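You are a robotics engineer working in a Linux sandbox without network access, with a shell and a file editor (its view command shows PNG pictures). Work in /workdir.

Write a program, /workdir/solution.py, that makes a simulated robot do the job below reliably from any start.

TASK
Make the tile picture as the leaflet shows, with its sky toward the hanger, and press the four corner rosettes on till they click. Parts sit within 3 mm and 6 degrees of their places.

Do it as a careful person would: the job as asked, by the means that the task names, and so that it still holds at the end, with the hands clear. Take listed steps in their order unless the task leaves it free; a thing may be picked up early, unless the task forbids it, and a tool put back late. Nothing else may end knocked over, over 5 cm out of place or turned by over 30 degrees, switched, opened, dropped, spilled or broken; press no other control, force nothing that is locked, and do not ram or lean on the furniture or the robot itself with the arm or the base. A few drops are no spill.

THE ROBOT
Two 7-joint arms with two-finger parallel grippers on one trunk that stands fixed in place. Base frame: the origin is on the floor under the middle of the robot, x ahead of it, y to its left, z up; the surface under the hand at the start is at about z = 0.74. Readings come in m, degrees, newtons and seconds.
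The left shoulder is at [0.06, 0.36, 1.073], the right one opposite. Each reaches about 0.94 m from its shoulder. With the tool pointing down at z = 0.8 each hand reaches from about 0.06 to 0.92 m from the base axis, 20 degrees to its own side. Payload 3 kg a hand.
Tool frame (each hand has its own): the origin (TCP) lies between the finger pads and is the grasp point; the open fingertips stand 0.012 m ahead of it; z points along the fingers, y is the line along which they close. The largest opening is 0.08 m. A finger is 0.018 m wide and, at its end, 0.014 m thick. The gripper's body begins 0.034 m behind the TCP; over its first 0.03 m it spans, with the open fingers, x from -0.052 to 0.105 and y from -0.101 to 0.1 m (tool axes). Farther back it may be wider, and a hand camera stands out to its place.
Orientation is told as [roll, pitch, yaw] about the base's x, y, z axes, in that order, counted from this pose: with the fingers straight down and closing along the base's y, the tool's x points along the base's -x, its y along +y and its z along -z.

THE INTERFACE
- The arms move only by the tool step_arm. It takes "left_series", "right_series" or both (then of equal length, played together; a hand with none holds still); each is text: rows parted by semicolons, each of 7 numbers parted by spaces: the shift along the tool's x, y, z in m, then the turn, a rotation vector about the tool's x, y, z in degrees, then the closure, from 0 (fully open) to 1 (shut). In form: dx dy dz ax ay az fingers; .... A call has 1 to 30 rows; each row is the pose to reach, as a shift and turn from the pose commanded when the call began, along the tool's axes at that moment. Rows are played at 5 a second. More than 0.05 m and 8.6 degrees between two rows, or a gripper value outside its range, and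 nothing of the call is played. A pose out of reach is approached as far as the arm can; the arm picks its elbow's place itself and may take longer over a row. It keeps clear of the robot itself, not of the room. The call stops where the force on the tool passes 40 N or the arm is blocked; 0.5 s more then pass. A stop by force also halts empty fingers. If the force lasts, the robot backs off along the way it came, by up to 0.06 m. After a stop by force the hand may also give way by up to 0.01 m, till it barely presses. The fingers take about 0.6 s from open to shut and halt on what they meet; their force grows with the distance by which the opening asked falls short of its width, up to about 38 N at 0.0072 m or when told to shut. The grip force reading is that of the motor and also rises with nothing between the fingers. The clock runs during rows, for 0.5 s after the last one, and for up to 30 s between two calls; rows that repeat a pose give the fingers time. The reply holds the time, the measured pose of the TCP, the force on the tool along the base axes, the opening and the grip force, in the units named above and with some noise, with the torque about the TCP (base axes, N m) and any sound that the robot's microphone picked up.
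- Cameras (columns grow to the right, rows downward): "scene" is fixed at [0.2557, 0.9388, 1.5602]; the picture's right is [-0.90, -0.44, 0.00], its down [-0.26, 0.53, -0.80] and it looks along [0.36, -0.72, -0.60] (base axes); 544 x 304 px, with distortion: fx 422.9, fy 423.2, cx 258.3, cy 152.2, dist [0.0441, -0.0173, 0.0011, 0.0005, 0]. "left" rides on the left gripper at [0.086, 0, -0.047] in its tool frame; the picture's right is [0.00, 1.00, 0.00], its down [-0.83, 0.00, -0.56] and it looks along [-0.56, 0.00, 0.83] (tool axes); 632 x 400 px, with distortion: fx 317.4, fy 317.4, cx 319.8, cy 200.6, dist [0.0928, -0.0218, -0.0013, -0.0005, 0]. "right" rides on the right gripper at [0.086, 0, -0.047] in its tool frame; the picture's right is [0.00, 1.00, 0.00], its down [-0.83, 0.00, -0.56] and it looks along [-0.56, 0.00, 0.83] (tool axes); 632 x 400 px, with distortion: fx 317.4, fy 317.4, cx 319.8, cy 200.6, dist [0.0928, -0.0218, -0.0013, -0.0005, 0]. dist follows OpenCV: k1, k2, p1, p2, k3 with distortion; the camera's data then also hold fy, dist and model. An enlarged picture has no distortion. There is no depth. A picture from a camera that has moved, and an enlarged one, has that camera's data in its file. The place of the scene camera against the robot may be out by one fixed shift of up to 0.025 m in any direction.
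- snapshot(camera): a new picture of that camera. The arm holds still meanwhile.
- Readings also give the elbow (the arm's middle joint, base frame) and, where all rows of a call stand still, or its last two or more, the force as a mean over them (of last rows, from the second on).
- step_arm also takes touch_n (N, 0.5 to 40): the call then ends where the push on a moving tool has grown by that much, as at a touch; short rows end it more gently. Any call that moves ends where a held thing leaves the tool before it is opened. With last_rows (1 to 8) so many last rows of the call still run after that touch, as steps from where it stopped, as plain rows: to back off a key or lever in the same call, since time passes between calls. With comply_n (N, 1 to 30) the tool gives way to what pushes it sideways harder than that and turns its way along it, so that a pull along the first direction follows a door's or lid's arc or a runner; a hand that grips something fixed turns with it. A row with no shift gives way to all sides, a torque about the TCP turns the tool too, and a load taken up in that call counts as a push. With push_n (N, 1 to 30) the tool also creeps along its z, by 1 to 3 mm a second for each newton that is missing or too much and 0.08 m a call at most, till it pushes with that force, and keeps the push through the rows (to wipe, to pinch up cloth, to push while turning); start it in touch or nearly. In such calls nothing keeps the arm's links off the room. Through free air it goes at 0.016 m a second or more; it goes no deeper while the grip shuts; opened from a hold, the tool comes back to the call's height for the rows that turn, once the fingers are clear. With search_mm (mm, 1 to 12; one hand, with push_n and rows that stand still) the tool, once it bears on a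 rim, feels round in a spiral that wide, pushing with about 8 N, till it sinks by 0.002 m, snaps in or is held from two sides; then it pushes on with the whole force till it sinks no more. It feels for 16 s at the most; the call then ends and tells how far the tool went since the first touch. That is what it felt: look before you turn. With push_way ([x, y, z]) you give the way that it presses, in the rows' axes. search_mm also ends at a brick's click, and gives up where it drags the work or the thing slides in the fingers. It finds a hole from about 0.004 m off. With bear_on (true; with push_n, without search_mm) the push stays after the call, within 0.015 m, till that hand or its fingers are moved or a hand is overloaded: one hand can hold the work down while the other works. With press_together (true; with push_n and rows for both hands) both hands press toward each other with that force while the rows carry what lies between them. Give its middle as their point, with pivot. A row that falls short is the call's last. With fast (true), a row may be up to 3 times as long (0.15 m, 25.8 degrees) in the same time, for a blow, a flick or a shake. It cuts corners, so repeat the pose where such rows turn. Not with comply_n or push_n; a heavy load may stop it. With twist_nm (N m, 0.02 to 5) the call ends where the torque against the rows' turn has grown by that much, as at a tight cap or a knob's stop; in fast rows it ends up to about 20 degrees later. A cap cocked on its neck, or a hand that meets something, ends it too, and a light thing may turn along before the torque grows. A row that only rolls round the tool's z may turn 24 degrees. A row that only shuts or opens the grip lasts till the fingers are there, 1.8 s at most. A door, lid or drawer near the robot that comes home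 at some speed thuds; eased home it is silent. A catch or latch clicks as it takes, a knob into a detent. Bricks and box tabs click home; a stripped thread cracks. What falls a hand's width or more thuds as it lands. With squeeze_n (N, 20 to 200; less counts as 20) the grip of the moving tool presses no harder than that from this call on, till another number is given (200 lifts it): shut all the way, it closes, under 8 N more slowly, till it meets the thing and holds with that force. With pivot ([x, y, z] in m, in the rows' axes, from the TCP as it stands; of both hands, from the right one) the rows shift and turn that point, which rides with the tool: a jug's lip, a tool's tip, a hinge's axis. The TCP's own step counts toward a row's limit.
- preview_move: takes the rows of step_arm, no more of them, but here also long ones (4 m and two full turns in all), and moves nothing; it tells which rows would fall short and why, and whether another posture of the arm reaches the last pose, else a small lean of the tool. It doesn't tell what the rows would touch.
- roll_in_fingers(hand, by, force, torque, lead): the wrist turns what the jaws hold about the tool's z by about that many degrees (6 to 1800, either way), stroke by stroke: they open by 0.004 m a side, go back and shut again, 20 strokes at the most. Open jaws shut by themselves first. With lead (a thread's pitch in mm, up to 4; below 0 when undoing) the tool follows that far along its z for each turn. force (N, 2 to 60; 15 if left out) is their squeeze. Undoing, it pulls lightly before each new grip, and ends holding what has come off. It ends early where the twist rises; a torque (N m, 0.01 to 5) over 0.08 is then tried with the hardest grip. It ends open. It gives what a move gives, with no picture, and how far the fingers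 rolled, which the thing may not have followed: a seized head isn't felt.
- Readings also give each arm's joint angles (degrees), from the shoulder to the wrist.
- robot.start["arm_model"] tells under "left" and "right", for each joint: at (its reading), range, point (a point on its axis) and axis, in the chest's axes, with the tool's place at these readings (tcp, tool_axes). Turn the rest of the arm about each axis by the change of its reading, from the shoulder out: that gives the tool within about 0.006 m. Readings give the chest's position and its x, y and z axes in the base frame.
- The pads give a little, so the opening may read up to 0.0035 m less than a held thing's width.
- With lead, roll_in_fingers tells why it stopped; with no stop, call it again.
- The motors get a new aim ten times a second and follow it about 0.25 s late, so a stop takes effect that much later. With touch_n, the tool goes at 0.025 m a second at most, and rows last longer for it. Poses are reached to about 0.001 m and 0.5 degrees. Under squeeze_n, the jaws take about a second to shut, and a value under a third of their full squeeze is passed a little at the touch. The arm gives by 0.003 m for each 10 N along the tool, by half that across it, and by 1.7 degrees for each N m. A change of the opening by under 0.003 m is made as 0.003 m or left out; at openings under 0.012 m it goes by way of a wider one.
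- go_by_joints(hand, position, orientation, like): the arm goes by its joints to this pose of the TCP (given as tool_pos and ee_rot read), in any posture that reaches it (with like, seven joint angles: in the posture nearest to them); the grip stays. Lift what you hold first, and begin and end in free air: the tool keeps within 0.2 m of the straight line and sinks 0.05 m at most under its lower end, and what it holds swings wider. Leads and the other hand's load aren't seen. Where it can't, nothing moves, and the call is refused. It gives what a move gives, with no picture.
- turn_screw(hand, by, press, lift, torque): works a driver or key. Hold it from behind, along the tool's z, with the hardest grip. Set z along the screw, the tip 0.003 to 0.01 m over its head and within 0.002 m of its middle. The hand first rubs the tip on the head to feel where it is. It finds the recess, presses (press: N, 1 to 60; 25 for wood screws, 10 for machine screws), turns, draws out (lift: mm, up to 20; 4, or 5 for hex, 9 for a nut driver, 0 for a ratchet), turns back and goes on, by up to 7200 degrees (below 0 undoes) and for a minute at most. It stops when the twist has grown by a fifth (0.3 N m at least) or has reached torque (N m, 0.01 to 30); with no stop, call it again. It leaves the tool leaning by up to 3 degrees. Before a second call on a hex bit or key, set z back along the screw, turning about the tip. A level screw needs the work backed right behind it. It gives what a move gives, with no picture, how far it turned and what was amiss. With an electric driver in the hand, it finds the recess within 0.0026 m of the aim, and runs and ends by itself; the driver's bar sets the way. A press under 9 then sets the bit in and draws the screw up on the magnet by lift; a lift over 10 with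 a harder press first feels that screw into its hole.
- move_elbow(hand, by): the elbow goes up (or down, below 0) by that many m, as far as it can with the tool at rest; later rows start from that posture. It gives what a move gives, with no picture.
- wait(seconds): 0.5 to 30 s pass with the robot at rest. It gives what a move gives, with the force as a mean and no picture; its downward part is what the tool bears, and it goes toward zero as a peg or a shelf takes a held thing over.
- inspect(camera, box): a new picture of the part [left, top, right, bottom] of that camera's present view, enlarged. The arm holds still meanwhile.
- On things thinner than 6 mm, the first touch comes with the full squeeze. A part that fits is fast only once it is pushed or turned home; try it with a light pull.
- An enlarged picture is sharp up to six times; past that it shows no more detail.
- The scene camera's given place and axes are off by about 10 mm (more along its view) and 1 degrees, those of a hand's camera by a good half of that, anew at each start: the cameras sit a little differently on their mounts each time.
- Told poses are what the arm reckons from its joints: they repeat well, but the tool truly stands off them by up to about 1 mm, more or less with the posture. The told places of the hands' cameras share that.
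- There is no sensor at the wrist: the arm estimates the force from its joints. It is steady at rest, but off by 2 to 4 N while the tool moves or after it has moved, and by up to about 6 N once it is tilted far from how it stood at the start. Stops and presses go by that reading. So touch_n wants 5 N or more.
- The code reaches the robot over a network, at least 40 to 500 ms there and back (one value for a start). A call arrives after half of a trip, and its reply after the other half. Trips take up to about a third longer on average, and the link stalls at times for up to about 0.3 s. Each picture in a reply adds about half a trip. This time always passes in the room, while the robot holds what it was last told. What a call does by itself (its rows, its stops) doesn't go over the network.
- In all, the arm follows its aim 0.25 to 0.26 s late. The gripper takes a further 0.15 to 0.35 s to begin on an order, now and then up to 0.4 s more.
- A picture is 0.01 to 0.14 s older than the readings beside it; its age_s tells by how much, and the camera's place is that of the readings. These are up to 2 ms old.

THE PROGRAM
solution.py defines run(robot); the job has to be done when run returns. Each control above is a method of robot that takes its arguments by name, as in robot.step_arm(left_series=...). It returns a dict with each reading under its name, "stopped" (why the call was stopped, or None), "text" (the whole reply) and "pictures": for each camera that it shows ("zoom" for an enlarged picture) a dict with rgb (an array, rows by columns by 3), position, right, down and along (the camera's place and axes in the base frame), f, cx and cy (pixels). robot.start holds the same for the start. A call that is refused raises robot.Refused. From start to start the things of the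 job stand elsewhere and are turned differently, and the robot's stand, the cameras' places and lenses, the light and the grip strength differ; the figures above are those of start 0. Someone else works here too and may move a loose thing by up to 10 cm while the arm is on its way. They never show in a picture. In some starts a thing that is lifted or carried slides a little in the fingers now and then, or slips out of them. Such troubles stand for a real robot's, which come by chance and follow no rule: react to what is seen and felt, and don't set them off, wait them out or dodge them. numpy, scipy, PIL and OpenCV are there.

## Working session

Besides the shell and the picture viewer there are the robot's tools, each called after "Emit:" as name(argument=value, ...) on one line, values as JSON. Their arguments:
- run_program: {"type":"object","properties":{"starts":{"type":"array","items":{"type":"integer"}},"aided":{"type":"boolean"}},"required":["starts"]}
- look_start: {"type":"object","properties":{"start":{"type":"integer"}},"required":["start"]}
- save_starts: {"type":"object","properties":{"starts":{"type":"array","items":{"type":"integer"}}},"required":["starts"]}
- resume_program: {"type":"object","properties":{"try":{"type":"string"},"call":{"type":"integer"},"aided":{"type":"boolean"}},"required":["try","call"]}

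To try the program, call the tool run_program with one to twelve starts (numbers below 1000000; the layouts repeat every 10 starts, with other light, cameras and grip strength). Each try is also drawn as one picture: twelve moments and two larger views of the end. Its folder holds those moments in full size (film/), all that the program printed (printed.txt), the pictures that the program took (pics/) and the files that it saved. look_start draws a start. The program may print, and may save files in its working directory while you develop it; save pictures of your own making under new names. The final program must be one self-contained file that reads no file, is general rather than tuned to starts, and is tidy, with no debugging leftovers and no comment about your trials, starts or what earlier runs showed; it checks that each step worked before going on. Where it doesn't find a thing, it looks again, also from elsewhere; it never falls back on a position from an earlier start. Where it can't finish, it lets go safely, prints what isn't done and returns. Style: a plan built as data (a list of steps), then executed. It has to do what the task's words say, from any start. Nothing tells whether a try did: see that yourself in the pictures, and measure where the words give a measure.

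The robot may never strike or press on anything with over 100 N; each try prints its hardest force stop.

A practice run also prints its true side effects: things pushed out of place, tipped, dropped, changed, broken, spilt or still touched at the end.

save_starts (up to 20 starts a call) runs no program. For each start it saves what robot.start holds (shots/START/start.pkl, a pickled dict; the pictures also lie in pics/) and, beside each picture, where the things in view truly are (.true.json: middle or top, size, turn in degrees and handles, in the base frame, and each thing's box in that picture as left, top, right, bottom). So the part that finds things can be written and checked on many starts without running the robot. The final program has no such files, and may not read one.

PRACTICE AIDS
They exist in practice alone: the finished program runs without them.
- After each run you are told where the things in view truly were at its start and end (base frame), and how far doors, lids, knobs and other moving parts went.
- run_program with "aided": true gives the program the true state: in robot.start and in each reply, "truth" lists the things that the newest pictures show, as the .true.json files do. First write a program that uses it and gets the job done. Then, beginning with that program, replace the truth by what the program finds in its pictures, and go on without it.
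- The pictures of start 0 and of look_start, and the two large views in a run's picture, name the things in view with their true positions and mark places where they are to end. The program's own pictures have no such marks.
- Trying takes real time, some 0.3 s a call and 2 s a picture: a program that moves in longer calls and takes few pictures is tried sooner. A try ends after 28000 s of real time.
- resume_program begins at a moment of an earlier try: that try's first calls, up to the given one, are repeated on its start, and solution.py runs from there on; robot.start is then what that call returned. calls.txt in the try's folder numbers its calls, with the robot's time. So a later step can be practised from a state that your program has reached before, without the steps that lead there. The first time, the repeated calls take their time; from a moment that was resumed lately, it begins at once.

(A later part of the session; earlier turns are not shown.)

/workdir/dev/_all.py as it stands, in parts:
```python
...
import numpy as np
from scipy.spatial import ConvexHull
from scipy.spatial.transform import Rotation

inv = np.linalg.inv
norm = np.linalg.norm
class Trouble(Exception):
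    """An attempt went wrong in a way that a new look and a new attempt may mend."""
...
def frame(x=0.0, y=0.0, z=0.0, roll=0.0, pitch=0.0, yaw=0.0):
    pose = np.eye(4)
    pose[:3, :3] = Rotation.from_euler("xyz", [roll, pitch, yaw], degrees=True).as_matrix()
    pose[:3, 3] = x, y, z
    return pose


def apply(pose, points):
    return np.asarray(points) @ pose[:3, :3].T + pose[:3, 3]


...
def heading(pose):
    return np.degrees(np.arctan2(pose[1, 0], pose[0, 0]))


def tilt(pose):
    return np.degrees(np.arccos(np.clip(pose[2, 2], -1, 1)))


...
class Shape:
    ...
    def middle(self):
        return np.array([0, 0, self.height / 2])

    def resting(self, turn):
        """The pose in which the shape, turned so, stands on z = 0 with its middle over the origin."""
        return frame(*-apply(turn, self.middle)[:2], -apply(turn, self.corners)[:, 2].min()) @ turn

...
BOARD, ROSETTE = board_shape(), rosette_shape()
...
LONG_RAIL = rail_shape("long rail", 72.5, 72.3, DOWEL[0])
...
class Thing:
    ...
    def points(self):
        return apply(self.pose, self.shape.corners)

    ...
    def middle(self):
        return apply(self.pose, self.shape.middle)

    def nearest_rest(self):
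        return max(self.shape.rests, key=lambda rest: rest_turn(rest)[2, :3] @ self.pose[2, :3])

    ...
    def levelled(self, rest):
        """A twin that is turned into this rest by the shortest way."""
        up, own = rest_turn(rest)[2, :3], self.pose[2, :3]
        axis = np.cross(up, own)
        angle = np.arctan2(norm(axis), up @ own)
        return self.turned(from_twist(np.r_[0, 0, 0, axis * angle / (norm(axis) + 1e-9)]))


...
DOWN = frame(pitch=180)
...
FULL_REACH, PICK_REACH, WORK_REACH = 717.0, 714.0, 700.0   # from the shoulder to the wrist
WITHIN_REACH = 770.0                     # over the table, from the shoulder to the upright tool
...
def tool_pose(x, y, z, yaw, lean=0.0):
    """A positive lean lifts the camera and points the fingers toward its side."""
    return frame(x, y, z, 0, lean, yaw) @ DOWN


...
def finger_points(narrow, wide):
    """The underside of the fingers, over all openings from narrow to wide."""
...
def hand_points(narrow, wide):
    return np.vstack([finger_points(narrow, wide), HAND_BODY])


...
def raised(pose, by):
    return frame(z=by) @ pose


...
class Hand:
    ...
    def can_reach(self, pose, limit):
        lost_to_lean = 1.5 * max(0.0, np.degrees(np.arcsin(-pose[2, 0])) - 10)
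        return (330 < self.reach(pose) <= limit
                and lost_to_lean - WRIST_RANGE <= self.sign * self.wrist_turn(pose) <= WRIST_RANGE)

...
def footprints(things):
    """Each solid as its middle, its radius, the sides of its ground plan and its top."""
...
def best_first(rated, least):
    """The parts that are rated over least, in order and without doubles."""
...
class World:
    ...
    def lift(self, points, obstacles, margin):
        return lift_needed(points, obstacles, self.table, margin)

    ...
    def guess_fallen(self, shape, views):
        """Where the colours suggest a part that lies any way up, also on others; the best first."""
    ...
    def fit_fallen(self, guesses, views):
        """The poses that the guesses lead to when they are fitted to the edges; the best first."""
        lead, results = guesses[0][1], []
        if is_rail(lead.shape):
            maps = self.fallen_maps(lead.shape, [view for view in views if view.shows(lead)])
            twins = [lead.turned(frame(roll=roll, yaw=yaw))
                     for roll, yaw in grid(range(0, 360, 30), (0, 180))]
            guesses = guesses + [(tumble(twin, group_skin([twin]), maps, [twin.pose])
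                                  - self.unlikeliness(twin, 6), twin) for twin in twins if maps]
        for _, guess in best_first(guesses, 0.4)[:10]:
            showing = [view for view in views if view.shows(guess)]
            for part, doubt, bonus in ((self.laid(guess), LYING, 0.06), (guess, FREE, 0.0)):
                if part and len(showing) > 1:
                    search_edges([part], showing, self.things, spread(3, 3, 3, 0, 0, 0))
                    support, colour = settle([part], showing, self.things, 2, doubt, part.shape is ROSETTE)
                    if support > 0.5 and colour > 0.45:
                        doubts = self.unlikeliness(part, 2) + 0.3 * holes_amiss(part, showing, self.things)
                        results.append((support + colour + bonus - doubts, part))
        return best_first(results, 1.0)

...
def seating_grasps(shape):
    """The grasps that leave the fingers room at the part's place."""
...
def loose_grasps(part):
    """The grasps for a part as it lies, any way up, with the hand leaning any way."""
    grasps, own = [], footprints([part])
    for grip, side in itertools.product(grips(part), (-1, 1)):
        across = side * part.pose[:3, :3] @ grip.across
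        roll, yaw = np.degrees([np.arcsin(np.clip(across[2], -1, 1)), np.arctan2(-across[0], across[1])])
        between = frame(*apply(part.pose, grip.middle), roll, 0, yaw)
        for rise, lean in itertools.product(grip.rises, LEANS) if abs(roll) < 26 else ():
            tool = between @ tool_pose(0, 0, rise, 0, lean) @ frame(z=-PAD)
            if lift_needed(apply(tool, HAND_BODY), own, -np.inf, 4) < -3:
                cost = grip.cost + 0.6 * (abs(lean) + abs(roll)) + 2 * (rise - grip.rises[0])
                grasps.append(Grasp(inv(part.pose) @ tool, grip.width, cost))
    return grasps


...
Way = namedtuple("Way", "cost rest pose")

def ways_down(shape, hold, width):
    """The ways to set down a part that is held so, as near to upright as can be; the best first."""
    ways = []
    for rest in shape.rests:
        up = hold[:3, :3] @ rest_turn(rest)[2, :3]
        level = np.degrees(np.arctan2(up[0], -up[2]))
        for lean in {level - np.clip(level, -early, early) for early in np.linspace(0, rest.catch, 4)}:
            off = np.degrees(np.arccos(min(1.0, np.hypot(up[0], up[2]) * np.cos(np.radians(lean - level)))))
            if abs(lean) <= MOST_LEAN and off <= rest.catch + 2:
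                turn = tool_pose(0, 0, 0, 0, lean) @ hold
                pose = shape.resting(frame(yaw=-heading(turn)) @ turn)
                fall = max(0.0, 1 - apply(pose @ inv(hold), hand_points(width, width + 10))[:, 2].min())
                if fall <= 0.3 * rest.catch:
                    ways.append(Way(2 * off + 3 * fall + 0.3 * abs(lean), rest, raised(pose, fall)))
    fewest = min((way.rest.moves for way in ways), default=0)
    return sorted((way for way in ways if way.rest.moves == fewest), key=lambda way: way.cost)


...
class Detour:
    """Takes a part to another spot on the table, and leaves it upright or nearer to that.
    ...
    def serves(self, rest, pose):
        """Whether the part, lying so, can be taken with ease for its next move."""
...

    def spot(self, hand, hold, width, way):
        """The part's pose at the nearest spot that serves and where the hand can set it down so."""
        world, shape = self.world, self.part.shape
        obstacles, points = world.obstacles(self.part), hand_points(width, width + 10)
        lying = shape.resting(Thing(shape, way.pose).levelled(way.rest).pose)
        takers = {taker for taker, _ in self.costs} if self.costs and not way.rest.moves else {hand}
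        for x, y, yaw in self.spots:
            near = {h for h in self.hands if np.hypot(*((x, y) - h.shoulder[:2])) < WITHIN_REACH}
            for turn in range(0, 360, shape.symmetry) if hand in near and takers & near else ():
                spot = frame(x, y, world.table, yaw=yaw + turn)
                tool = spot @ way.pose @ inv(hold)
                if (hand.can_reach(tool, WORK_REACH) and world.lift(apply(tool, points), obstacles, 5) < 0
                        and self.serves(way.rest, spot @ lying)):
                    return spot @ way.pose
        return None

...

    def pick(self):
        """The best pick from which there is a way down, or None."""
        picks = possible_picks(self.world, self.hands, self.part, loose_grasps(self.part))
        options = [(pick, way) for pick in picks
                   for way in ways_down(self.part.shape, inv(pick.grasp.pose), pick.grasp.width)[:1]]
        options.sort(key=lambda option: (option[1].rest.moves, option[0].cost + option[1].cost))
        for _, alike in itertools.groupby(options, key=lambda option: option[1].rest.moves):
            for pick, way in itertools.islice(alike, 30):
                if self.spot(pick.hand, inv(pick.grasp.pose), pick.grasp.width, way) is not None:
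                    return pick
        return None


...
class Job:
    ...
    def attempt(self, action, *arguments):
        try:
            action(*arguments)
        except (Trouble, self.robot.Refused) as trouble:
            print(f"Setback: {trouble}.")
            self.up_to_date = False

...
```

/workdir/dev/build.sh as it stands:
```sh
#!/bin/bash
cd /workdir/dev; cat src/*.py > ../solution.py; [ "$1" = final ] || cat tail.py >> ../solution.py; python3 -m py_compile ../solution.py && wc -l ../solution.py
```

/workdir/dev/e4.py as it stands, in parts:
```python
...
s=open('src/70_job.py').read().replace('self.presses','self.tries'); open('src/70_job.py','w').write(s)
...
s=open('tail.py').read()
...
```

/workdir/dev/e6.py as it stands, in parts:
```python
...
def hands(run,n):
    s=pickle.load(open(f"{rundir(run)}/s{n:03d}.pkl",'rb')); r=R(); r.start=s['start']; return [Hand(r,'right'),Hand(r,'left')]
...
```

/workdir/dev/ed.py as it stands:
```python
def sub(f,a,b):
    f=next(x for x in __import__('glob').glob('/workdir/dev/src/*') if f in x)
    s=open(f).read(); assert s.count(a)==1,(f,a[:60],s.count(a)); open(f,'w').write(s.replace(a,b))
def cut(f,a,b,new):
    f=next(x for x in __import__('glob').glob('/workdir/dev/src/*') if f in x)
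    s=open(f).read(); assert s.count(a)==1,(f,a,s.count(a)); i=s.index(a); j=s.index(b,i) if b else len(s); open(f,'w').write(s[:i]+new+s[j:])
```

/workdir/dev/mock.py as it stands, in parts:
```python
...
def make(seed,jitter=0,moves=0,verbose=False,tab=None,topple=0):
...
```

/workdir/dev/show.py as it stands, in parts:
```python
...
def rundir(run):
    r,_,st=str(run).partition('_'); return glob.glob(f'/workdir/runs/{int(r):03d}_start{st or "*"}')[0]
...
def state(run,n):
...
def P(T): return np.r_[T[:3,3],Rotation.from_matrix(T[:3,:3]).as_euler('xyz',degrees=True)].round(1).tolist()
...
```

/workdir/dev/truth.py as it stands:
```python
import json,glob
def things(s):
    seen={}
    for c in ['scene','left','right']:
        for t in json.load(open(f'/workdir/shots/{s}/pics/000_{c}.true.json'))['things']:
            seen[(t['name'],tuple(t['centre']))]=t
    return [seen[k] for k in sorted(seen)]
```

View /workdir/dev/m.png

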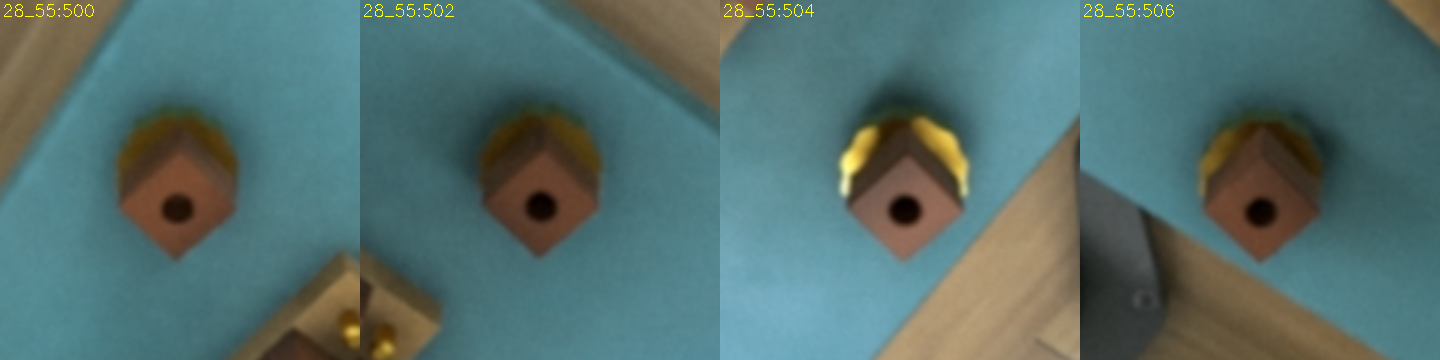

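```bash
cd /workdir/dev; export OMP_NUM_THREADS=1 OPENBLAS_NUM_THREADS=1; python3 - <<'EOF'
from ed import *
sub('50','''        for _, guess in best_first(guesses, 0.4)[:10]:
''','''        ranked = [guess for _, guess in best_first(guesses, 0.4)]
        best_of_rest = {guess.nearest_rest()[:2]: guess for guess in reversed(ranked)}
        for guess in dict.fromkeys([*ranked[:10], *best_of_rest.values()]):
''')
sub('60','''    grasps, own = [], footprints([part])
''','''    grasps, own, ground = [], footprints([part]), part.points()[:, 2].min()
''')
sub('60','''                cost = grip.cost + 0.6 * (abs(lean) + abs(roll)) + 2 * (rise - grip.rises[0])
''','''                tip = apply(tool, finger_points(grip.width, grip.width))[:, 2].min() - ground
                cost = (grip.cost + 0.6 * (abs(lean) + abs(roll)) + 2 * (rise - grip.rises[0])
                        + 8 * max(0.0, 3 - tip))
''')
EOF
cat > t_one.py <<'EOF'
from show import *
run='28_55'
for ns in ([500,502,504,506],[548,550,552,554],[491,493,495,497]):
    vs=[state(run,n)[0] for n in ns]; w=state(run,ns[0])[1]; s=pickle.load(open(f"{rundir(run)}/s{ns[0]:03d}.pkl",'rb')); w.table_sides=s['sides']
    G=w.guess_fallen(ROSETTE,vs); c=np.array([540,-24,755]); g=[x for x in G if norm((x[1].middle-c)[:2])<55]
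    print([(round(float(f),2),t.middle.round().tolist(),round(tilt(t.pose))) for f,t in w.fit_fallen(g,vs)[:4]] if g else None)
EOF
python3 t_one.py; grep -n "RUNS" drops.py | head -3; tail -3 m1.txt; timeout 400 python3 mock.py "range(10)" "{}" | cut -c1-200
```

```text
[(1.5, [539.0, -24.0, 758.0], 180)]
[(1.5, [539.0, -24.0, 758.0], 180), (1.38, [539.0, -25.0, 758.0], 177)]
[(1.56, [539.0, -24.0, 758.0], 180), (1.56, [539.0, -24.0, 758.0], 180), (1.5, [539.0, -24.0, 758.0], 179)]
18:RUNS=['15_10','15_12','15_13','15_15','15_17','15_19']
20:    D=drops(RUNS); ims=[]
37 OK 27s board 118mm 24 
38 OK 11s board 20mm 19 
39 OK 19s board 40mm 19 
0 OK 10s board 30mm 18 board:r sun:l/L18 sun:r palm:l cloud:l boat:l boat:r trunk:l hut:l long:r long:r short:r short:r roset:r roset:l roset:r/L18 roset:r roset:l
1 OK 16s board 42mm 20 board:r sun:l/L18 sun:l palm:r cloud:l cloud:r boat:l trunk:l hut:r long:r long:r short:r short:r/L18 short:r roset:l roset:l/L18 roset:r roset:l roset:l roset:r
2 OK 24s board 92mm 20 board:r sun:r palm:l/L6 palm:r cloud:l cloud:r boat:r trunk:r hut:l/L18 hut:r long:r long:r short:r short:r roset:r roset:r roset:l roset:r roset:l roset:r
3 OK 25s board 30mm 21 board:r sun:l sun:r palm:l/L6 palm:r cloud:l cloud:r boat:r trunk:l trunk:r hut:r long:r long:r short:r short:r roset:r roset:l roset:r roset:l roset:l roset:r
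4 OK 11s board 20mm 20 board:r sun:l/L6 sun:r palm:r cloud:l cloud:r boat:r trunk:r hut:l hut:r long:r long:r short:r short:r roset:r roset:l roset:r/L27 roset:r roset:l/L33 roset:r
5 OK 13s board 64mm 19 board:r sun:l/L24 sun:r palm:l cloud:l boat:l boat:r trunk:l hut:l long:r long:r short:r short:r roset:r roset:l roset:l roset:r roset:l/L24 roset:l
6 OK 17s board 118mm 22 long:r board:r sun:l sun:r palm:l palm:r cloud:l/L18 cloud:r/o10 boat:l boat:r trunk:r hut:r long:r long:r short:r short:r roset:r roset:l roset:r roset:l roset:l/L18 roset:l
7 OK 22s board 118mm 23 long:r board:r sun:r palm:l palm:r cloud:l cloud:r boat:r trunk:l trunk:r hut:l hut:r long:r long:r long:r short:r short:r roset:l roset:l roset:l roset:r roset:l/L24 roset:r
8 OK 12s board 20mm 19 board:r sun:l palm:l/L18 palm:l cloud:l boat:l trunk:l hut:l long:r long:r short:r short:r short:l roset:l roset:l roset:l/L33 roset:l roset:l/L27 roset:l
9 OK 18s board 41mm 19 short:r/o10 board:l sun:l palm:l palm:r cloud:r cloud:r boat:l trunk:l hut:r long:r long:r short:r short:r roset:l roset:r roset:l roset:l/L6 roset:r
```

```bash
cd /workdir/dev; export OMP_NUM_THREADS=1 OPENBLAS_NUM_THREADS=1; python3 - <<'EOF'
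from ed import *
sub('60','''def ways_down(shape, hold, width):
''','''def letting_go(shape, hold, width, lean):
    """The held part's pose over the origin when it or the leaning hand is down, and its fall from there."""
    turn = tool_pose(0, 0, 0, 0, lean) @ hold
    pose = shape.resting(frame(yaw=-heading(turn)) @ turn)
    fall = max(0.0, 1 - apply(pose @ inv(hold), hand_points(width, width + 10))[:, 2].min())
    return raised(pose, fall), fall


def ways_down(shape, hold, width):
''')
sub('60','''                turn = tool_pose(0, 0, 0, 0, lean) @ hold
                pose = shape.resting(frame(yaw=-heading(turn)) @ turn)
                fall = max(0.0, 1 - apply(pose @ inv(hold), hand_points(width, width + 10))[:, 2].min())
                if fall <= 0.3 * rest.catch:
                    ways.append(Way(2 * off + 3 * fall + 0.3 * abs(lean), rest, raised(pose, fall)))
''','''                pose, fall = letting_go(shape, hold, width, lean)
                if fall <= 0.3 * rest.catch:
                    ways.append(Way(2 * off + 3 * fall + 0.3 * abs(lean), rest, pose))
''')
cut('60','    def spot(self, hand','    def pick(self)','''    def open_spots(self, hand, hold, width, pose, takers):
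        """The spots in reach of one of the takers at which the hand can let go of the part in this pose."""
        world = self.world
        obstacles, points = world.obstacles(self.part), hand_points(width, width + 10)
        for x, y, yaw in self.spots:
            near = {h for h in self.hands if np.hypot(*((x, y) - h.shoulder[:2])) < WITHIN_REACH}
            for turn in range(0, 360, self.part.shape.symmetry) if hand in near and takers & near else ():
                spot = frame(x, y, world.table, yaw=yaw + turn)
                tool = spot @ pose @ inv(hold)
                if hand.can_reach(tool, WORK_REACH) and world.lift(apply(tool, points), obstacles, 5) < 0:
                    yield spot

    def spot(self, hand, hold, width, way):
        """The part's pose at the nearest spot that serves and where the hand can set it down so."""
        shape = self.part.shape
        lying = shape.resting(Thing(shape, way.pose).levelled(way.rest).pose)
        takers = {taker for taker, _ in self.costs} if self.costs and not way.rest.moves else {hand}
        return next((spot @ way.pose for spot in self.open_spots(hand, hold, width, way.pose, takers)
                     if self.serves(way.rest, spot @ lying)), None)

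    def goal(self, hand):
        """Where to let go of the part as the hand now holds it; at worst, just as it hangs."""
        shape = self.part.shape
        for way in ways_down(shape, hand.hold, hand.width):
            pose = self.spot(hand, hand.hold, hand.width, way)
            if pose is not None:
                return pose
        pose, _ = letting_go(shape, hand.hold, hand.width, 0)
        spot = next(self.open_spots(hand, hand.hold, hand.width, pose, {hand}), None)
        if spot is None:
            raise Trouble(f"there is no room to set the {shape.name} down")
        return spot @ pose

''')
sub('10','from scipy.spatial import ConvexHull\n','from scipy.spatial import ConvexHull, QhullError\n')
sub('70','except (Trouble, self.robot.Refused) as trouble:','except (Trouble, self.robot.Refused, np.linalg.LinAlgError, QhullError) as trouble:')
EOF
awk 'length>110{print FILENAME": "FNR": "length}' src/*.py
cat > t_one.py <<'EOF'
from mock import *
j=make(3); w=j.world; h=j.hands[1]
for t,g,slide in [(t,seating_grasps(t.shape)[0],s) for t in (w.loose[0],[x for x in w.loose if x.shape is ROSETTE][0],[x for x in w.loose if x.shape is LONG_RAIL][0]) for s in (frame(z=-9),frame(roll=40),frame(pitch=60))]:
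    h.hold=slide@inv(g.pose); h.width=g.width; t0=time.time()
    p=Detour(w,j.hands,t).goal(h); print(t.shape.name,len(ways_down(t.shape,h.hold,h.width)),P(p),P(p@inv(h.hold)@DOWN),round(time.time()-t0,1))
EOF
python3 t_one.py; (timeout 500 python3 mock.py "range(10)" "dict(topple=0.4)" q > o0.txt & timeout 500 python3 mock.py "range(10,24)" "dict(jitter=2,moves=3)" q > o1.txt; wait); cut -c1-200 o0.txt o1.txt
```

```text
boat tile 0 [650.0, 67.2, 746.5, 0.0, 0.0, -150.0] [650.0, 67.2, 753.0, 0.0, -0.0, -150.0] 0.2
boat tile 0 [648.4, 70.0, 755.4, -40.0, 0.0, -150.0] [653.4, 61.4, 767.3, 0.0, 0.0, -150.0] 0.2
boat tile 0 [653.8, 69.4, 760.8, 0.0, 60.0, -150.0] [642.1, 62.7, 768.5, 0.0, -0.0, -150.0] 0.2
rosette 2 [590.0, -52.3, 739.8, 0.0, 0.0, 30.0] [590.0, -52.3, 763.1, 0.0, -0.0, 30.0] 0.0
rosette 3 [594.4, -59.9, 745.9, -40.0, -0.0, 30.0] [584.1, -42.0, 770.6, -0.0, -0.0, 30.0] 0.9
rosette 3 [601.5, -45.6, 749.2, 0.0, 75.0, -150.0] [574.5, -61.2, 757.5, 0.0, 15.0, -150.0] 0.9
long rail 2 [605.0, -171.7, 740.2, -0.0, 0.0, -60.0] [603.7, -172.5, 753.0, 0.0, -0.0, -60.0] 0.6
long rail 0 [600.0, -174.6, 746.4, -40.0, -0.0, -60.0] [611.1, -168.2, 764.1, 0.0, -0.0, -60.0] 0.6
long rail 1 [615.5, -164.6, 812.5, -60.0, 90.0, 0.0] [627.7, -146.5, 812.5, 0.0, 30.0, 60.0] 1.0
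0 OK 20s board 30mm 26 
1 OK 30s board 42mm 36 
2 OK 19s board 92mm 35 
3 OK 35s board 30mm 43 
4 OK 24s board 20mm 37 
5 OK 17s board 64mm 26 
6 OK 27s board 118mm 31 
7 OK 51s board 118mm 53 
8 OK 30s board 20mm 33 
9 OK 28s board 41mm 32 
10 OK 10s board 30mm 18 
11 OK 15s board 49mm 20 
12 OK 15s board 90mm 20 
13 OK 19s board 20mm 21 
14 OK 17s board 0mm 21 
15 OK 12s board 30mm 20 
16 OK 24s board 118mm 23 
17 OK 20s board 144mm 22 
18 OK 14s board 20mm 19 
19 OK 21s board 75mm 19 
20 OK 16s board 20mm 19 
21 OK 20s board 40mm 20 
22 OK 10s board 71mm 18 
23 OK 25s board 33mm 21 <sys>:0: UserWarning: Gimbal lock detected. Setting third angle to zero since it is not possible to uniquely determine all angles.
```

```bash
cd /workdir/dev; rm -rf src_v8; cp -r src src_v8; ./build.sh final; python3 -m pyflakes ../solution.py 2>&1 | head; grep -n -i -E "open\(|pickle|truth|debug|trial|start [0-9]|TODO" ../solution.py; grep -n "print(" ../solution.py; md5sum ../solution.py
```

```text
2280 ../solution.py
python3.13: No module named pyflakes
2258:            print(f"Setback: {trouble}.")
2276:        print(f"Not done: {left}." if left else "The picture is made and its rosettes are pressed on.")
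0b7cc92819a525a7bd8c139feb95ad4e  ../solution.py
```

Emit:
run_program(starts=[60,61,62,63,64,65,66,67,68,69,70,71])

```text
start 60: the program ran to its end; ended at 716 s after 328 calls; force stops 0; side effects: none; picture: runs/029_start60/film.png
truly, at the start (base frame, m): backing board middle [0.718, -0.069, 0.751], turned 85.0 degrees; sun tile middle [0.865, 0.121, 0.745], turned -25.0 degrees; palm tile middle [0.702, 0.337, 0.745], turned -150.0 degrees; cloud tile middle [0.848, 0.269, 0.745], turned 88.0 degrees; boat tile middle [0.76, 0.082, 0.745], turned 179.0 degrees; trunk tile middle [0.799, 0.398, 0.745], turned 105.0 degrees; hut tile middle [0.698, 0.196, 0.745], turned -26.0 degrees; long frame rail middle [0.695, -0.288, 0.749], turned 93.0 degrees; long frame rail middle [0.602, -0.39, 0.749], turned -47.0 degrees; short frame rail middle [0.762, -0.315, 0.749], turned 81.0 degrees; short frame rail middle [0.846, -0.319, 0.749], turned -49.0 degrees; corner rosette middle [0.766, 0.249, 0.756], turned -117.0 degrees; corner rosette middle [0.582, -0.012, 0.756], turned -156.0 degrees; corner rosette middle [0.599, 0.275, 0.756], turned 87.0 degrees; corner rosette middle [0.857, -0.106, 0.756], turned -123.0 degrees
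truly, at the end (base frame, m): backing board middle [0.684, -0.077, 0.751], turned 100.0 degrees; sun tile middle [0.679, -0.128, 0.756], turned 100.0 degrees; palm tile middle [0.671, -0.081, 0.756], turned 100.0 degrees; cloud tile middle [0.663, -0.033, 0.756], turned 100.0 degrees; boat tile middle [0.726, -0.12, 0.756], turned 100.0 degrees; trunk tile middle [0.718, -0.073, 0.756], turned 100.0 degrees; hut tile middle [0.711, -0.025, 0.756], turned 99.0 degrees; long frame rail middle [0.639, -0.086, 0.762], turned 100.0 degrees; long frame rail middle [0.752, -0.066, 0.762], turned -80.0 degrees; short frame rail middle [0.709, -0.157, 0.762], turned -170.0 degrees; short frame rail middle [0.681, 0.005, 0.762], turned 10.0 degrees; corner rosette middle [0.623, -0.003, 0.769], turned 99.0 degrees; corner rosette middle [0.651, -0.167, 0.769], turned 10.0 degrees; corner rosette middle [0.74, 0.016, 0.769], turned -171.0 degrees; corner rosette middle [0.767, -0.148, 0.769], turned 100.0 degrees
The picture is made and its rosettes are pressed on.

start 61: the program ran to its end; ended at 884 s after 372 calls; force stops 0; side effects: none; picture: runs/029_start61/film.png
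truly, at the start (base frame, m): backing board middle [0.753, -0.077, 0.751], turned -22.0 degrees; sun tile middle [0.869, 0.105, 0.745], turned -141.0 degrees; palm tile middle [0.579, 0.097, 0.745], turned -73.0 degrees; cloud tile middle [0.693, 0.149, 0.745], turned 134.0 degrees; boat tile middle [0.718, 0.253, 0.745], turned 157.0 degrees; trunk tile middle [0.782, 0.075, 0.745], turned -4.0 degrees; hut tile middle [0.558, -0.019, 0.745], turned 156.0 degrees; long frame rail middle [0.585, -0.154, 0.749], turned 102.0 degrees; long frame rail middle [0.644, -0.39, 0.749], turned -70.0 degrees; short frame rail middle [0.9, -0.446, 0.749], turned -168.0 degrees; short frame rail middle [0.744, -0.281, 0.749], turned -3.0 degrees; corner rosette middle [0.597, 0.346, 0.756], turned 90.0 degrees; corner rosette middle [0.728, 0.433, 0.756], turned -22.0 degrees; corner rosette middle [0.903, 0.257, 0.756], turned -33.0 degrees; corner rosette middle [0.582, 0.224, 0.756], turned 172.0 degrees
truly, at the end (base frame, m): backing board middle [0.717, -0.077, 0.751], turned -65.0 degrees; long frame rail middle [0.655, -0.105, 0.762], turned 115.0 degrees; short frame rail middle [0.741, -0.156, 0.762], turned -155.0 degrees; corner rosette middle [0.688, -0.182, 0.769], turned 25.0 degrees; corner rosette middle [0.618, -0.031, 0.769], turned -154.0 degrees; corner rosette middle [0.795, -0.132, 0.769], turned 25.0 degrees
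Setback: the sun tile is not where it was.
The picture is made and its rosettes are pressed on.

start 62: the program ran to its end; ended at 1216 s after 467 calls; force stops 0; side effects: none; picture: runs/029_start62/film.png
truly, at the start (base frame, m): backing board middle [0.812, -0.152, 0.751], turned -90.0 degrees; sun tile middle [0.667, -0.432, 0.745], turned 132.0 degrees; palm tile middle [0.844, 0.161, 0.745], turned -98.0 degrees; cloud tile middle [0.696, 0.237, 0.745], turned 91.0 degrees; boat tile middle [0.626, 0.02, 0.745], turned -162.0 degrees; trunk tile middle [0.683, -0.06, 0.745], turned -168.0 degrees; hut tile middle [0.835, 0.043, 0.745], turned -88.0 degrees; long frame rail middle [0.59, -0.289, 0.749], turned 120.0 degrees; long frame rail middle [0.764, -0.495, 0.749], turned -98.0 degrees; short frame rail middle [0.581, -0.453, 0.749], turned 103.0 degrees; short frame rail middle [0.715, -0.626, 0.749], turned 154.0 degrees; corner rosette middle [0.76, 0.009, 0.756], turned -1.0 degrees; corner rosette middle [0.741, 0.165, 0.756], turned 159.0 degrees; corner rosette middle [0.631, 0.102, 0.756], turned 173.0 degrees; corner rosette middle [0.629, 0.208, 0.756], turned 133.0 degrees
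truly, at the end (base frame, m): backing board middle [0.754, -0.201, 0.751], turned -77.0 degrees; sun tile middle [0.757, -0.15, 0.756], turned -77.0 degrees; palm tile middle [0.767, -0.197, 0.756], turned -77.0 degrees; cloud tile middle [0.778, -0.244, 0.756], turned -77.0 degrees; boat tile middle [0.71, -0.161, 0.756], turned -77.0 degrees; trunk tile middle [0.72, -0.207, 0.756], turned -77.0 degrees; hut tile middle [0.731, -0.254, 0.756], turned -77.0 degrees; long frame rail middle [0.687, -0.216, 0.762], turned 103.0 degrees; long frame rail middle [0.799, -0.191, 0.762], turned -77.0 degrees; short frame rail middle [0.725, -0.123, 0.762], turned 13.0 degrees; short frame rail middle [0.762, -0.283, 0.762], turned -167.0 degrees; corner rosette middle [0.819, -0.272, 0.769], turned -77.0 degrees; corner rosette middle [0.668, -0.135, 0.769], turned 105.0 degrees; corner rosette middle [0.782, -0.109, 0.769], turned -167.0 degrees; corner rosette middle [0.704, -0.298, 0.769], turned -167.0 degrees
Setback: the short rail left the fingers.
Setback: the fingers did not get hold of the short rail.
Setback: the short rail is set down, and has to be looked at.
Setback: the short rail is set down, and has to be looked at.
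The picture is made and its rosettes are pressed on.

start 63: the program ran to its end; ended at 885 s after 393 calls; force stops 0; side effects: none; picture: runs/029_start63/film.png
truly, at the start (base frame, m): backing board middle [0.776, -0.19, 0.751], turned -91.0 degrees; sun tile middle [0.824, 0.134, 0.745], turned 117.0 degrees; palm tile middle [0.872, 0.238, 0.745], turned -126.0 degrees; cloud tile middle [0.671, 0.332, 0.745], turned -158.0 degrees; boat tile middle [0.657, 0.073, 0.745], turned -163.0 degrees; trunk tile middle [0.753, 0.232, 0.745], turned 165.0 degrees; hut tile middle [0.677, -0.022, 0.745], turned -71.0 degrees; long frame rail middle [0.618, -0.469, 0.749], turned -60.0 degrees; long frame rail middle [0.598, -0.179, 0.749], turned -71.0 degrees; short frame rail middle [0.624, -0.297, 0.749], turned 23.0 degrees; short frame rail middle [0.799, -0.411, 0.749], turned -138.0 degrees; corner rosette middle [0.738, 0.099, 0.756], turned 175.0 degrees; corner rosette middle [0.67, 0.195, 0.756], turned -59.0 degrees; corner rosette middle [0.653, 0.255, 0.756], turned -67.0 degrees; corner rosette middle [0.589, -0.053, 0.756], turned 9.0 degrees
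truly, at the end (base frame, m): backing board middle [0.756, -0.199, 0.751], turned -78.0 degrees; sun tile middle [0.758, -0.148, 0.756], turned -78.0 degrees; palm tile middle [0.769, -0.195, 0.756], turned -78.0 degrees; cloud tile middle [0.778, -0.242, 0.756], turned -77.0 degrees; boat tile middle [0.711, -0.159, 0.756], turned -78.0 degrees; trunk tile middle [0.722, -0.205, 0.756], turned -78.0 degrees; hut tile middle [0.731, -0.253, 0.756], turned -77.0 degrees; long frame rail middle [0.689, -0.213, 0.762], turned 102.0 degrees; long frame rail middle [0.801, -0.189, 0.762], turned -78.0 degrees; short frame rail middle [0.728, -0.121, 0.762], turned 12.0 degrees; short frame rail middle [0.762, -0.281, 0.762], turned -167.0 degrees; corner rosette middle [0.82, -0.27, 0.769], turned 12.0 degrees; corner rosette middle [0.669, -0.133, 0.769], turned 14.0 degrees; corner rosette middle [0.705, -0.295, 0.769], turned 102.0 degrees; corner rosette middle [0.784, -0.108, 0.769], turned 12.0 degrees
Setback: the trunk tile is not where it was.
The picture is made and its rosettes are pressed on.

start 64: the program ran to its end; ended at 1002 s after 409 calls; force stops 0; side effects: none; picture: runs/029_start64/film.png
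truly, at the start (base frame, m): backing board middle [0.728, -0.172, 0.751], turned 92.0 degrees; sun tile middle [0.835, 0.139, 0.745], turned -41.0 degrees; palm tile middle [0.747, 0.037, 0.745], turned -32.0 degrees; cloud tile middle [0.784, 0.271, 0.745], turned 46.0 degrees; boat tile middle [0.613, 0.003, 0.745], turned 48.0 degrees; trunk tile middle [0.61, 0.111, 0.745], turned 2.0 degrees; hut tile middle [0.722, 0.371, 0.745], turned -152.0 degrees; long frame rail middle [0.688, -0.373, 0.749], turned -32.0 degrees; long frame rail middle [0.577, -0.187, 0.749], turned -69.0 degrees; short frame rail middle [0.854, -0.396, 0.749], turned 168.0 degrees; short frame rail middle [0.783, -0.507, 0.749], turned -158.0 degrees; corner rosette middle [0.913, 0.142, 0.756], turned 66.0 degrees; corner rosette middle [0.89, -0.103, 0.756], turned -127.0 degrees; corner rosette middle [0.653, 0.26, 0.756], turned -39.0 degrees; corner rosette middle [0.626, 0.184, 0.756], turned -9.0 degrees
truly, at the end (base frame, m): backing board middle [0.706, -0.173, 0.751], turned 93.0 degrees; sun tile middle [0.695, -0.223, 0.756], turned 93.0 degrees; palm tile middle [0.693, -0.175, 0.756], turned 93.0 degrees; boat tile middle [0.743, -0.22, 0.756], turned 93.0 degrees; trunk tile middle [0.741, -0.172, 0.756], turned 93.0 degrees; hut tile middle [0.739, -0.124, 0.756], turned 93.0 degrees; long frame rail middle [0.66, -0.175, 0.762], turned 93.0 degrees; long frame rail middle [0.775, -0.17, 0.762], turned -87.0 degrees; short frame rail middle [0.714, -0.091, 0.762], turned 3.0 degrees; short frame rail middle [0.721, -0.254, 0.762], turned -177.0 degrees; corner rosette middle [0.773, -0.087, 0.769], turned -88.0 degrees; corner rosette middle [0.781, -0.253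, 0.769], turned 93.0 degrees; corner rosette middle [0.655, -0.092, 0.769], turned -175.0 degrees; corner rosette middle [0.663, -0.258, 0.769], turned -178.0 degrees
Setback: the palm tile is not where it was.
Setback: the hut tile left the fingers.
The picture is made and its rosettes are pressed on.

start 65: the program ran to its end; ended at 713 s after 324 calls; force stops 0; side effects: none; picture: runs/029_start65/film.png
truly, at the start (base frame, m): backing board middle [0.698, -0.056, 0.751], turned 172.0 degrees; sun tile middle [0.932, 0.336, 0.745], turned -4.0 degrees; palm tile middle [0.711, 0.385, 0.745], turned -92.0 degrees; cloud tile middle [0.764, 0.208, 0.745], turned 96.0 degrees; boat tile middle [0.794, 0.352, 0.745], turned 126.0 degrees; trunk tile middle [0.651, 0.474, 0.745], turned 63.0 degrees; hut tile middle [0.854, 0.453, 0.745], turned -65.0 degrees; long frame rail middle [0.615, -0.354, 0.749], turned 79.0 degrees; long frame rail middle [0.544, 0.042, 0.749], turned -83.0 degrees; short frame rail middle [0.833, -0.343, 0.749], turned 75.0 degrees; short frame rail middle [0.546, -0.253, 0.749], turned -94.0 degrees; corner rosette middle [0.623, 0.097, 0.756], turned 35.0 degrees; corner rosette middle [0.788, 0.099, 0.756], turned 8.0 degrees; corner rosette middle [0.592, 0.323, 0.756], turned 20.0 degrees; corner rosette middle [0.851, 0.045, 0.756], turned 114.0 degrees
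truly, at the end (base frame, m): backing board middle [0.67, -0.111, 0.751], turned 172.0 degrees; sun tile middle [0.717, -0.131, 0.756], turned 172.0 degrees; palm tile middle [0.669, -0.125, 0.756], turned 172.0 degrees; cloud tile middle [0.621, -0.118, 0.756], turned 172.0 degrees; boat tile middle [0.723, -0.084, 0.756], turned 172.0 degrees; trunk tile middle [0.676, -0.077, 0.756], turned 172.0 degrees; hut tile middle [0.628, -0.07, 0.756], turned 172.0 degrees; long frame rail middle [0.679, -0.043, 0.762], turned -8.0 degrees; long frame rail middle [0.664, -0.157, 0.762], turned 172.0 degrees; short frame rail middle [0.591, -0.088, 0.762], turned 82.0 degrees; short frame rail middle [0.753, -0.112, 0.762], turned -98.0 degrees; corner rosette middle [0.745, -0.17, 0.769], turned -98.0 degrees; corner rosette middle [0.762, -0.053, 0.769], turned -97.0 degrees; corner rosette middle [0.581, -0.147, 0.769], turned -96.0 degrees; corner rosette middle [0.597, -0.03, 0.769], turned -98.0 degrees
The picture is made and its rosettes are pressed on.

start 66: the program ran to its end; ended at 819 s after 361 calls; force stops 0; side effects: none; picture: runs/029_start66/film.png
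truly, at the start (base frame, m): backing board middle [0.807, -0.113, 0.751], turned -137.0 degrees; sun tile middle [0.685, 0.337, 0.745], turned 28.0 degrees; palm tile middle [0.767, 0.294, 0.745], turned -69.0 degrees; cloud tile middle [0.852, 0.065, 0.745], turned 165.0 degrees; boat tile middle [0.767, 0.389, 0.745], turned 46.0 degrees; trunk tile middle [0.623, 0.05, 0.745], turned -137.0 degrees; hut tile middle [0.575, 0.151, 0.745], turned 40.0 degrees; long frame rail middle [0.618, -0.148, 0.749], turned 61.0 degrees; long frame rail middle [0.767, -0.447, 0.749], turned 120.0 degrees; short frame rail middle [0.792, -0.304, 0.749], turned -178.0 degrees; short frame rail middle [0.589, -0.296, 0.749], turned -158.0 degrees; corner rosette middle [0.657, 0.165, 0.756], turned 160.0 degrees; corner rosette middle [0.794, 0.219, 0.756], turned 88.0 degrees; corner rosette middle [0.896, 0.385, 0.756], turned -146.0 degrees; corner rosette middle [0.804, 0.161, 0.756], turned -12.0 degrees
truly, at the end (base frame, m): backing board middle [0.698, -0.158, 0.751], turned -140.0 degrees; sun tile middle [0.744, -0.137, 0.756], turned -140.0 degrees; palm tile middle [0.708, -0.168, 0.756], turned -140.0 degrees; cloud tile middle [0.671, -0.199, 0.756], turned -140.0 degrees; boat tile middle [0.714, -0.1, 0.756], turned -140.0 degrees; trunk tile middle [0.677, -0.131, 0.756], turned -140.0 degrees; hut tile middle [0.64, -0.162, 0.756], turned -140.0 degrees; long frame rail middle [0.654, -0.105, 0.762], turned 40.0 degrees; long frame rail middle [0.728, -0.194, 0.762], turned -140.0 degrees; short frame rail middle [0.629, -0.202, 0.762], turned 130.0 degrees; short frame rail middle [0.754, -0.097, 0.762], turned -50.0 degrees; corner rosette middle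 [0.793, -0.141, 0.769], turned 130.0 degrees; corner rosette middle [0.717, -0.051, 0.769], turned -140.0 degrees; corner rosette middle [0.59, -0.157, 0.769], turned 41.0 degrees; corner rosette middle [0.665, -0.248, 0.769], turned 131.0 degrees
The picture is made and its rosettes are pressed on.

start 67: the program ran to its end; ended at 1099 s after 421 calls; force stops 0; side effects: none; picture: runs/029_start67/film.png
truly, at the start (base frame, m): backing board middle [0.798, -0.111, 0.751], turned 41.0 degrees; sun tile middle [0.614, -0.04, 0.745], turned -9.0 degrees; palm tile middle [0.651, 0.271, 0.745], turned 21.0 degrees; cloud tile middle [0.571, 0.272, 0.745], turned 165.0 degrees; boat tile middle [0.654, 0.105, 0.745], turned -81.0 degrees; trunk tile middle [0.724, 0.444, 0.745], turned -119.0 degrees; hut tile middle [0.803, 0.29, 0.745], turned -24.0 degrees; long frame rail middle [0.611, -0.211, 0.749], turned 75.0 degrees; long frame rail middle [0.634, -0.372, 0.749], turned 47.0 degrees; short frame rail middle [0.834, -0.282, 0.749], turned 168.0 degrees; short frame rail middle [0.863, -0.422, 0.749], turned -154.0 degrees; corner rosette middle [0.681, 0.352, 0.756], turned -64.0 degrees; corner rosette middle [0.782, 0.099, 0.756], turned 32.0 degrees; corner rosette middle [0.8, 0.205, 0.756], turned 151.0 degrees; corner rosette middle [0.903, 0.21, 0.756], turned -136.0 degrees
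truly, at the end (base frame, m): backing board middle [0.686, -0.153, 0.751], turned 39.0 degrees; sun tile middle [0.639, -0.173, 0.756], turned 39.0 degrees; palm tile middle [0.677, -0.143, 0.756], turned 39.0 degrees; cloud tile middle [0.714, -0.112, 0.756], turned 39.0 degrees; boat tile middle [0.67, -0.211, 0.756], turned 39.0 degrees; trunk tile middle [0.707, -0.18, 0.756], turned 39.0 degrees; hut tile middle [0.744, -0.15, 0.756], turned 39.0 degrees; long frame rail middle [0.729, -0.206, 0.762], turned -141.0 degrees; long frame rail middle [0.657, -0.117, 0.762], turned 40.0 degrees; short frame rail middle [0.629, -0.213, 0.762], turned 129.0 degrees; short frame rail middle [0.757, -0.11, 0.762], turned -51.0 degrees; corner rosette middle [0.591, -0.168, 0.769], turned -139.0 degrees; corner rosette middle [0.72, -0.063, 0.769], turned 38.0 degrees; corner rosette middle [0.665, -0.26, 0.769], turned -141.0 degrees; corner rosette middle [0.795, -0.155, 0.769], turned 129.0 degrees
Setback: the fingers did not get hold of the palm tile.
The picture is made and its rosettes are pressed on.

start 68: the program ran to its end; ended at 840 s after 346 calls; force stops 0; side effects: none; picture: runs/029_start68/film.png
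truly, at the start (base frame, m): backing board middle [0.705, 0.056, 0.751], turned 55.0 degrees; sun tile middle [0.546, 0.239, 0.745], turned -94.0 degrees; palm tile middle [0.893, 0.337, 0.745], turned -117.0 degrees; cloud tile middle [0.735, 0.239, 0.745], turned 14.0 degrees; boat tile middle [0.667, 0.397, 0.745], turned -106.0 degrees; trunk tile middle [0.619, 0.495, 0.745], turned -136.0 degrees; hut tile middle [0.616, 0.313, 0.745], turned -91.0 degrees; long frame rail middle [0.612, -0.297, 0.749], turned 92.0 degrees; long frame rail middle [0.792, -0.22, 0.749], turned 153.0 degrees; short frame rail middle [0.782, -0.329, 0.749], turned 69.0 degrees; short frame rail middle [0.756, -0.115, 0.749], turned 28.0 degrees; corner rosette middle [0.928, 0.425, 0.756], turned -118.0 degrees; corner rosette middle [0.747, 0.321, 0.756], turned -173.0 degrees; corner rosette middle [0.864, 0.013, 0.756], turned -4.0 degrees; corner rosette middle [0.832, 0.441, 0.756], turned 23.0 degrees
truly, at the end (base frame, m): backing board middle [0.683, 0.056, 0.751], turned 69.0 degrees; sun tile middle [0.654, 0.015, 0.756], turned 69.0 degrees; palm tile middle [0.67, 0.06, 0.756], turned 69.0 degrees; cloud tile middle [0.688, 0.105, 0.756], turned 69.0 degrees; boat tile middle [0.699, -0.002, 0.756], turned 69.0 degrees; trunk tile middle [0.715, 0.043, 0.756], turned 69.0 degrees; hut tile middle [0.732, 0.088, 0.756], turned 69.0 degrees; long frame rail middle [0.639, 0.072, 0.762], turned 69.0 degrees; long frame rail middle [0.747, 0.032, 0.762], turned -111.0 degrees; short frame rail middle [0.664, -0.025, 0.762], turned 159.0 degrees; short frame rail middle [0.723, 0.128, 0.762], turned -21.0 degrees; corner rosette middle [0.778, 0.108, 0.769],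 turned -110.0 degrees; corner rosette middle [0.608, -0.005, 0.769], turned 69.0 degrees; corner rosette middle [0.718, -0.047, 0.769], turned -110.0 degrees; corner rosette middle [0.668, 0.151, 0.769], turned 159.0 degrees
Setback: the long rail is not where it was.
The picture is made and its rosettes are pressed on.

start 69: the program ran to its end; ended at 1011 s after 409 calls; force stops 0; side effects: none; picture: runs/029_start69/film.png
truly, at the start (base frame, m): backing board middle [0.746, -0.04, 0.751], turned -90.0 degrees; sun tile middle [0.714, 0.11, 0.745], turned -2.0 degrees; palm tile middle [0.759, 0.494, 0.745], turned 136.0 degrees; cloud tile middle [0.597, -0.106, 0.745], turned -58.0 degrees; boat tile middle [0.716, 0.215, 0.745], turned -1.0 degrees; trunk tile middle [0.579, 0.335, 0.745], turned 123.0 degrees; hut tile middle [0.592, 0.048, 0.745], turned 61.0 degrees; long frame rail middle [0.603, -0.25, 0.749], turned -120.0 degrees; long frame rail middle [0.741, -0.248, 0.749], turned 152.0 degrees; short frame rail middle [0.744, -0.169, 0.749], turned 173.0 degrees; short frame rail middle [0.602, -0.381, 0.749], turned -154.0 degrees; corner rosette middle [0.823, 0.161, 0.756], turned -94.0 degrees; corner rosette middle [0.861, 0.281, 0.756], turned 83.0 degrees; corner rosette middle [0.578, 0.205, 0.756], turned 13.0 degrees; corner rosette middle [0.651, 0.323, 0.756], turned 104.0 degrees; leaflet middle [0.951, -0.139, 0.873], turned -90.0 degrees
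truly, at the end (base frame, m): backing board middle [0.714, -0.063, 0.751], turned -75.0 degrees; sun tile middle [0.714, -0.012, 0.756], turned -75.0 degrees; palm tile middle [0.726, -0.058, 0.756], turned -75.0 degrees; cloud tile middle [0.739, -0.105, 0.756], turned -75.0 degrees; boat tile middle [0.667, -0.024, 0.756], turned -75.0 degrees; trunk tile middle [0.68, -0.071, 0.756], turned -75.0 degrees; hut tile middle [0.693, -0.117, 0.756], turned -75.0 degrees; long frame rail middle [0.758, -0.05, 0.762], turned -75.0 degrees; long frame rail middle [0.647, -0.08, 0.762], turned 105.0 degrees; short frame rail middle [0.724, -0.144, 0.762], turned -165.0 degrees; short frame rail middle [0.681, 0.013, 0.762], turned 15.0 degrees; corner rosette middle [0.624, -0.001, 0.769], turned 105.0 degrees; corner rosette middle [0.668, -0.161, 0.769], turned 106.0 degrees; corner rosette middle [0.781, -0.13, 0.769], turned -74.0 degrees; corner rosette middle [0.738, 0.03, 0.769], turned -165.0 degrees
Setback: the cloud tile is not where it was.
Setback: the trunk tile left the fingers.
Setback: the short rail left the fingers.
The picture is made and its rosettes are pressed on.

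start 70: the program ran to its end; ended at 944 s after 408 calls; force stops 0; side effects: none; picture: runs/029_start70/film.png
truly, at the start (base frame, m): backing board middle [0.718, -0.069, 0.751], turned 85.0 degrees; sun tile middle [0.865, 0.121, 0.745], turned -25.0 degrees; palm tile middle [0.702, 0.337, 0.745], turned -150.0 degrees; cloud tile middle [0.848, 0.269, 0.745], turned 88.0 degrees; boat tile middle [0.76, 0.082, 0.745], turned 179.0 degrees; trunk tile middle [0.799, 0.398, 0.745], turned 105.0 degrees; hut tile middle [0.699, 0.196, 0.745], turned -26.0 degrees; long frame rail middle [0.695, -0.288, 0.749], turned 93.0 degrees; long frame rail middle [0.602, -0.39, 0.749], turned -47.0 degrees; short frame rail middle [0.762, -0.315, 0.749], turned 81.0 degrees; short frame rail middle [0.846, -0.319, 0.749], turned -49.0 degrees; corner rosette middle [0.766, 0.249, 0.756], turned -117.0 degrees; corner rosette middle [0.582, -0.012, 0.756], turned -156.0 degrees; corner rosette middle [0.599, 0.275, 0.756], turned 87.0 degrees; corner rosette middle [0.857, -0.106, 0.756], turned -123.0 degrees
truly, at the end (base frame, m): backing board middle [0.681, -0.085, 0.751], turned 99.0 degrees; sun tile middle [0.676, -0.134, 0.756], turned 99.0 degrees; palm tile middle [0.668, -0.087, 0.756], turned 100.0 degrees; cloud tile middle [0.66, -0.039, 0.756], turned 100.0 degrees; boat tile middle [0.724, -0.127, 0.756], turned 99.0 degrees; trunk tile middle [0.716, -0.079, 0.756], turned 100.0 degrees; hut tile middle [0.708, -0.032, 0.756], turned 100.0 degrees; long frame rail middle [0.636, -0.092, 0.762], turned 99.0 degrees; long frame rail middle [0.749, -0.073, 0.762], turned -80.0 degrees; short frame rail middle [0.705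, -0.164, 0.762], turned -171.0 degrees; short frame rail middle [0.679, -0.002, 0.762], turned 9.0 degrees; corner rosette middle [0.62, -0.01, 0.769], turned 99.0 degrees; corner rosette middle [0.647, -0.174, 0.769], turned 98.0 degrees; corner rosette middle [0.737, 0.009, 0.769], turned -171.0 degrees; corner rosette middle [0.764, -0.155, 0.769], turned -80.0 degrees
Setback: the sun tile does not sit right.
Setback: the fingers did not get hold of the hut tile.
The picture is made and its rosettes are pressed on.

start 71: the program ran to its end; ended at 857 s after 394 calls; force stops 0; side effects: none; picture: runs/029_start71/film.png
truly, at the start (base frame, m): backing board middle [0.753, -0.077, 0.751], turned -22.0 degrees; sun tile middle [0.869, 0.106, 0.745], turned -141.0 degrees; palm tile middle [0.579, 0.097, 0.745], turned -73.0 degrees; cloud tile middle [0.693, 0.149, 0.745], turned 134.0 degrees; boat tile middle [0.718, 0.253, 0.745], turned 157.0 degrees; trunk tile middle [0.782, 0.076, 0.745], turned -4.0 degrees; hut tile middle [0.558, -0.019, 0.745], turned 156.0 degrees; long frame rail middle [0.585, -0.154, 0.749], turned 102.0 degrees; long frame rail middle [0.644, -0.39, 0.749], turned -70.0 degrees; short frame rail middle [0.9, -0.446, 0.749], turned -168.0 degrees; short frame rail middle [0.744, -0.28, 0.749], turned -3.0 degrees; corner rosette middle [0.597, 0.346, 0.756], turned 90.0 degrees; corner rosette middle [0.728, 0.433, 0.756], turned -22.0 degrees; corner rosette middle [0.903, 0.257, 0.756], turned -33.0 degrees; corner rosette middle [0.582, 0.224, 0.756], turned 172.0 degrees
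truly, at the end (base frame, m): backing board middle [0.72, -0.078, 0.751], turned -63.0 degrees; sun tile middle [0.709, -0.029, 0.756], turned -64.0 degrees; palm tile middle [0.731, -0.072, 0.756], turned -64.0 degrees; cloud tile middle [0.753, -0.115, 0.756], turned -63.0 degrees; boat tile middle [0.666, -0.05, 0.756], turned -64.0 degrees; trunk tile middle [0.688, -0.094, 0.756], turned -64.0 degrees; hut tile middle [0.71, -0.137, 0.756], turned -64.0 degrees; long frame rail middle [0.659, -0.109, 0.762], turned 117.0 degrees; long frame rail middle [0.762, -0.058, 0.762], turned -64.0 degrees; short frame rail middle [0.747, -0.157, 0.762], turned -154.0 degrees; short frame rail middle [0.673, -0.01, 0.762], turned 26.0 degrees; corner rosette middle [0.62, -0.035, 0.769], turned -63.0 degrees; corner rosette middle [0.694, -0.184, 0.769], turned -64.0 degrees; corner rosette middle [0.8, -0.132, 0.769], turned 116.0 degrees; corner rosette middle [0.725, 0.017, 0.769], turned -63.0 degrees
Setback: the hut tile left the fingers.
The picture is made and its rosettes are pressed on.
```

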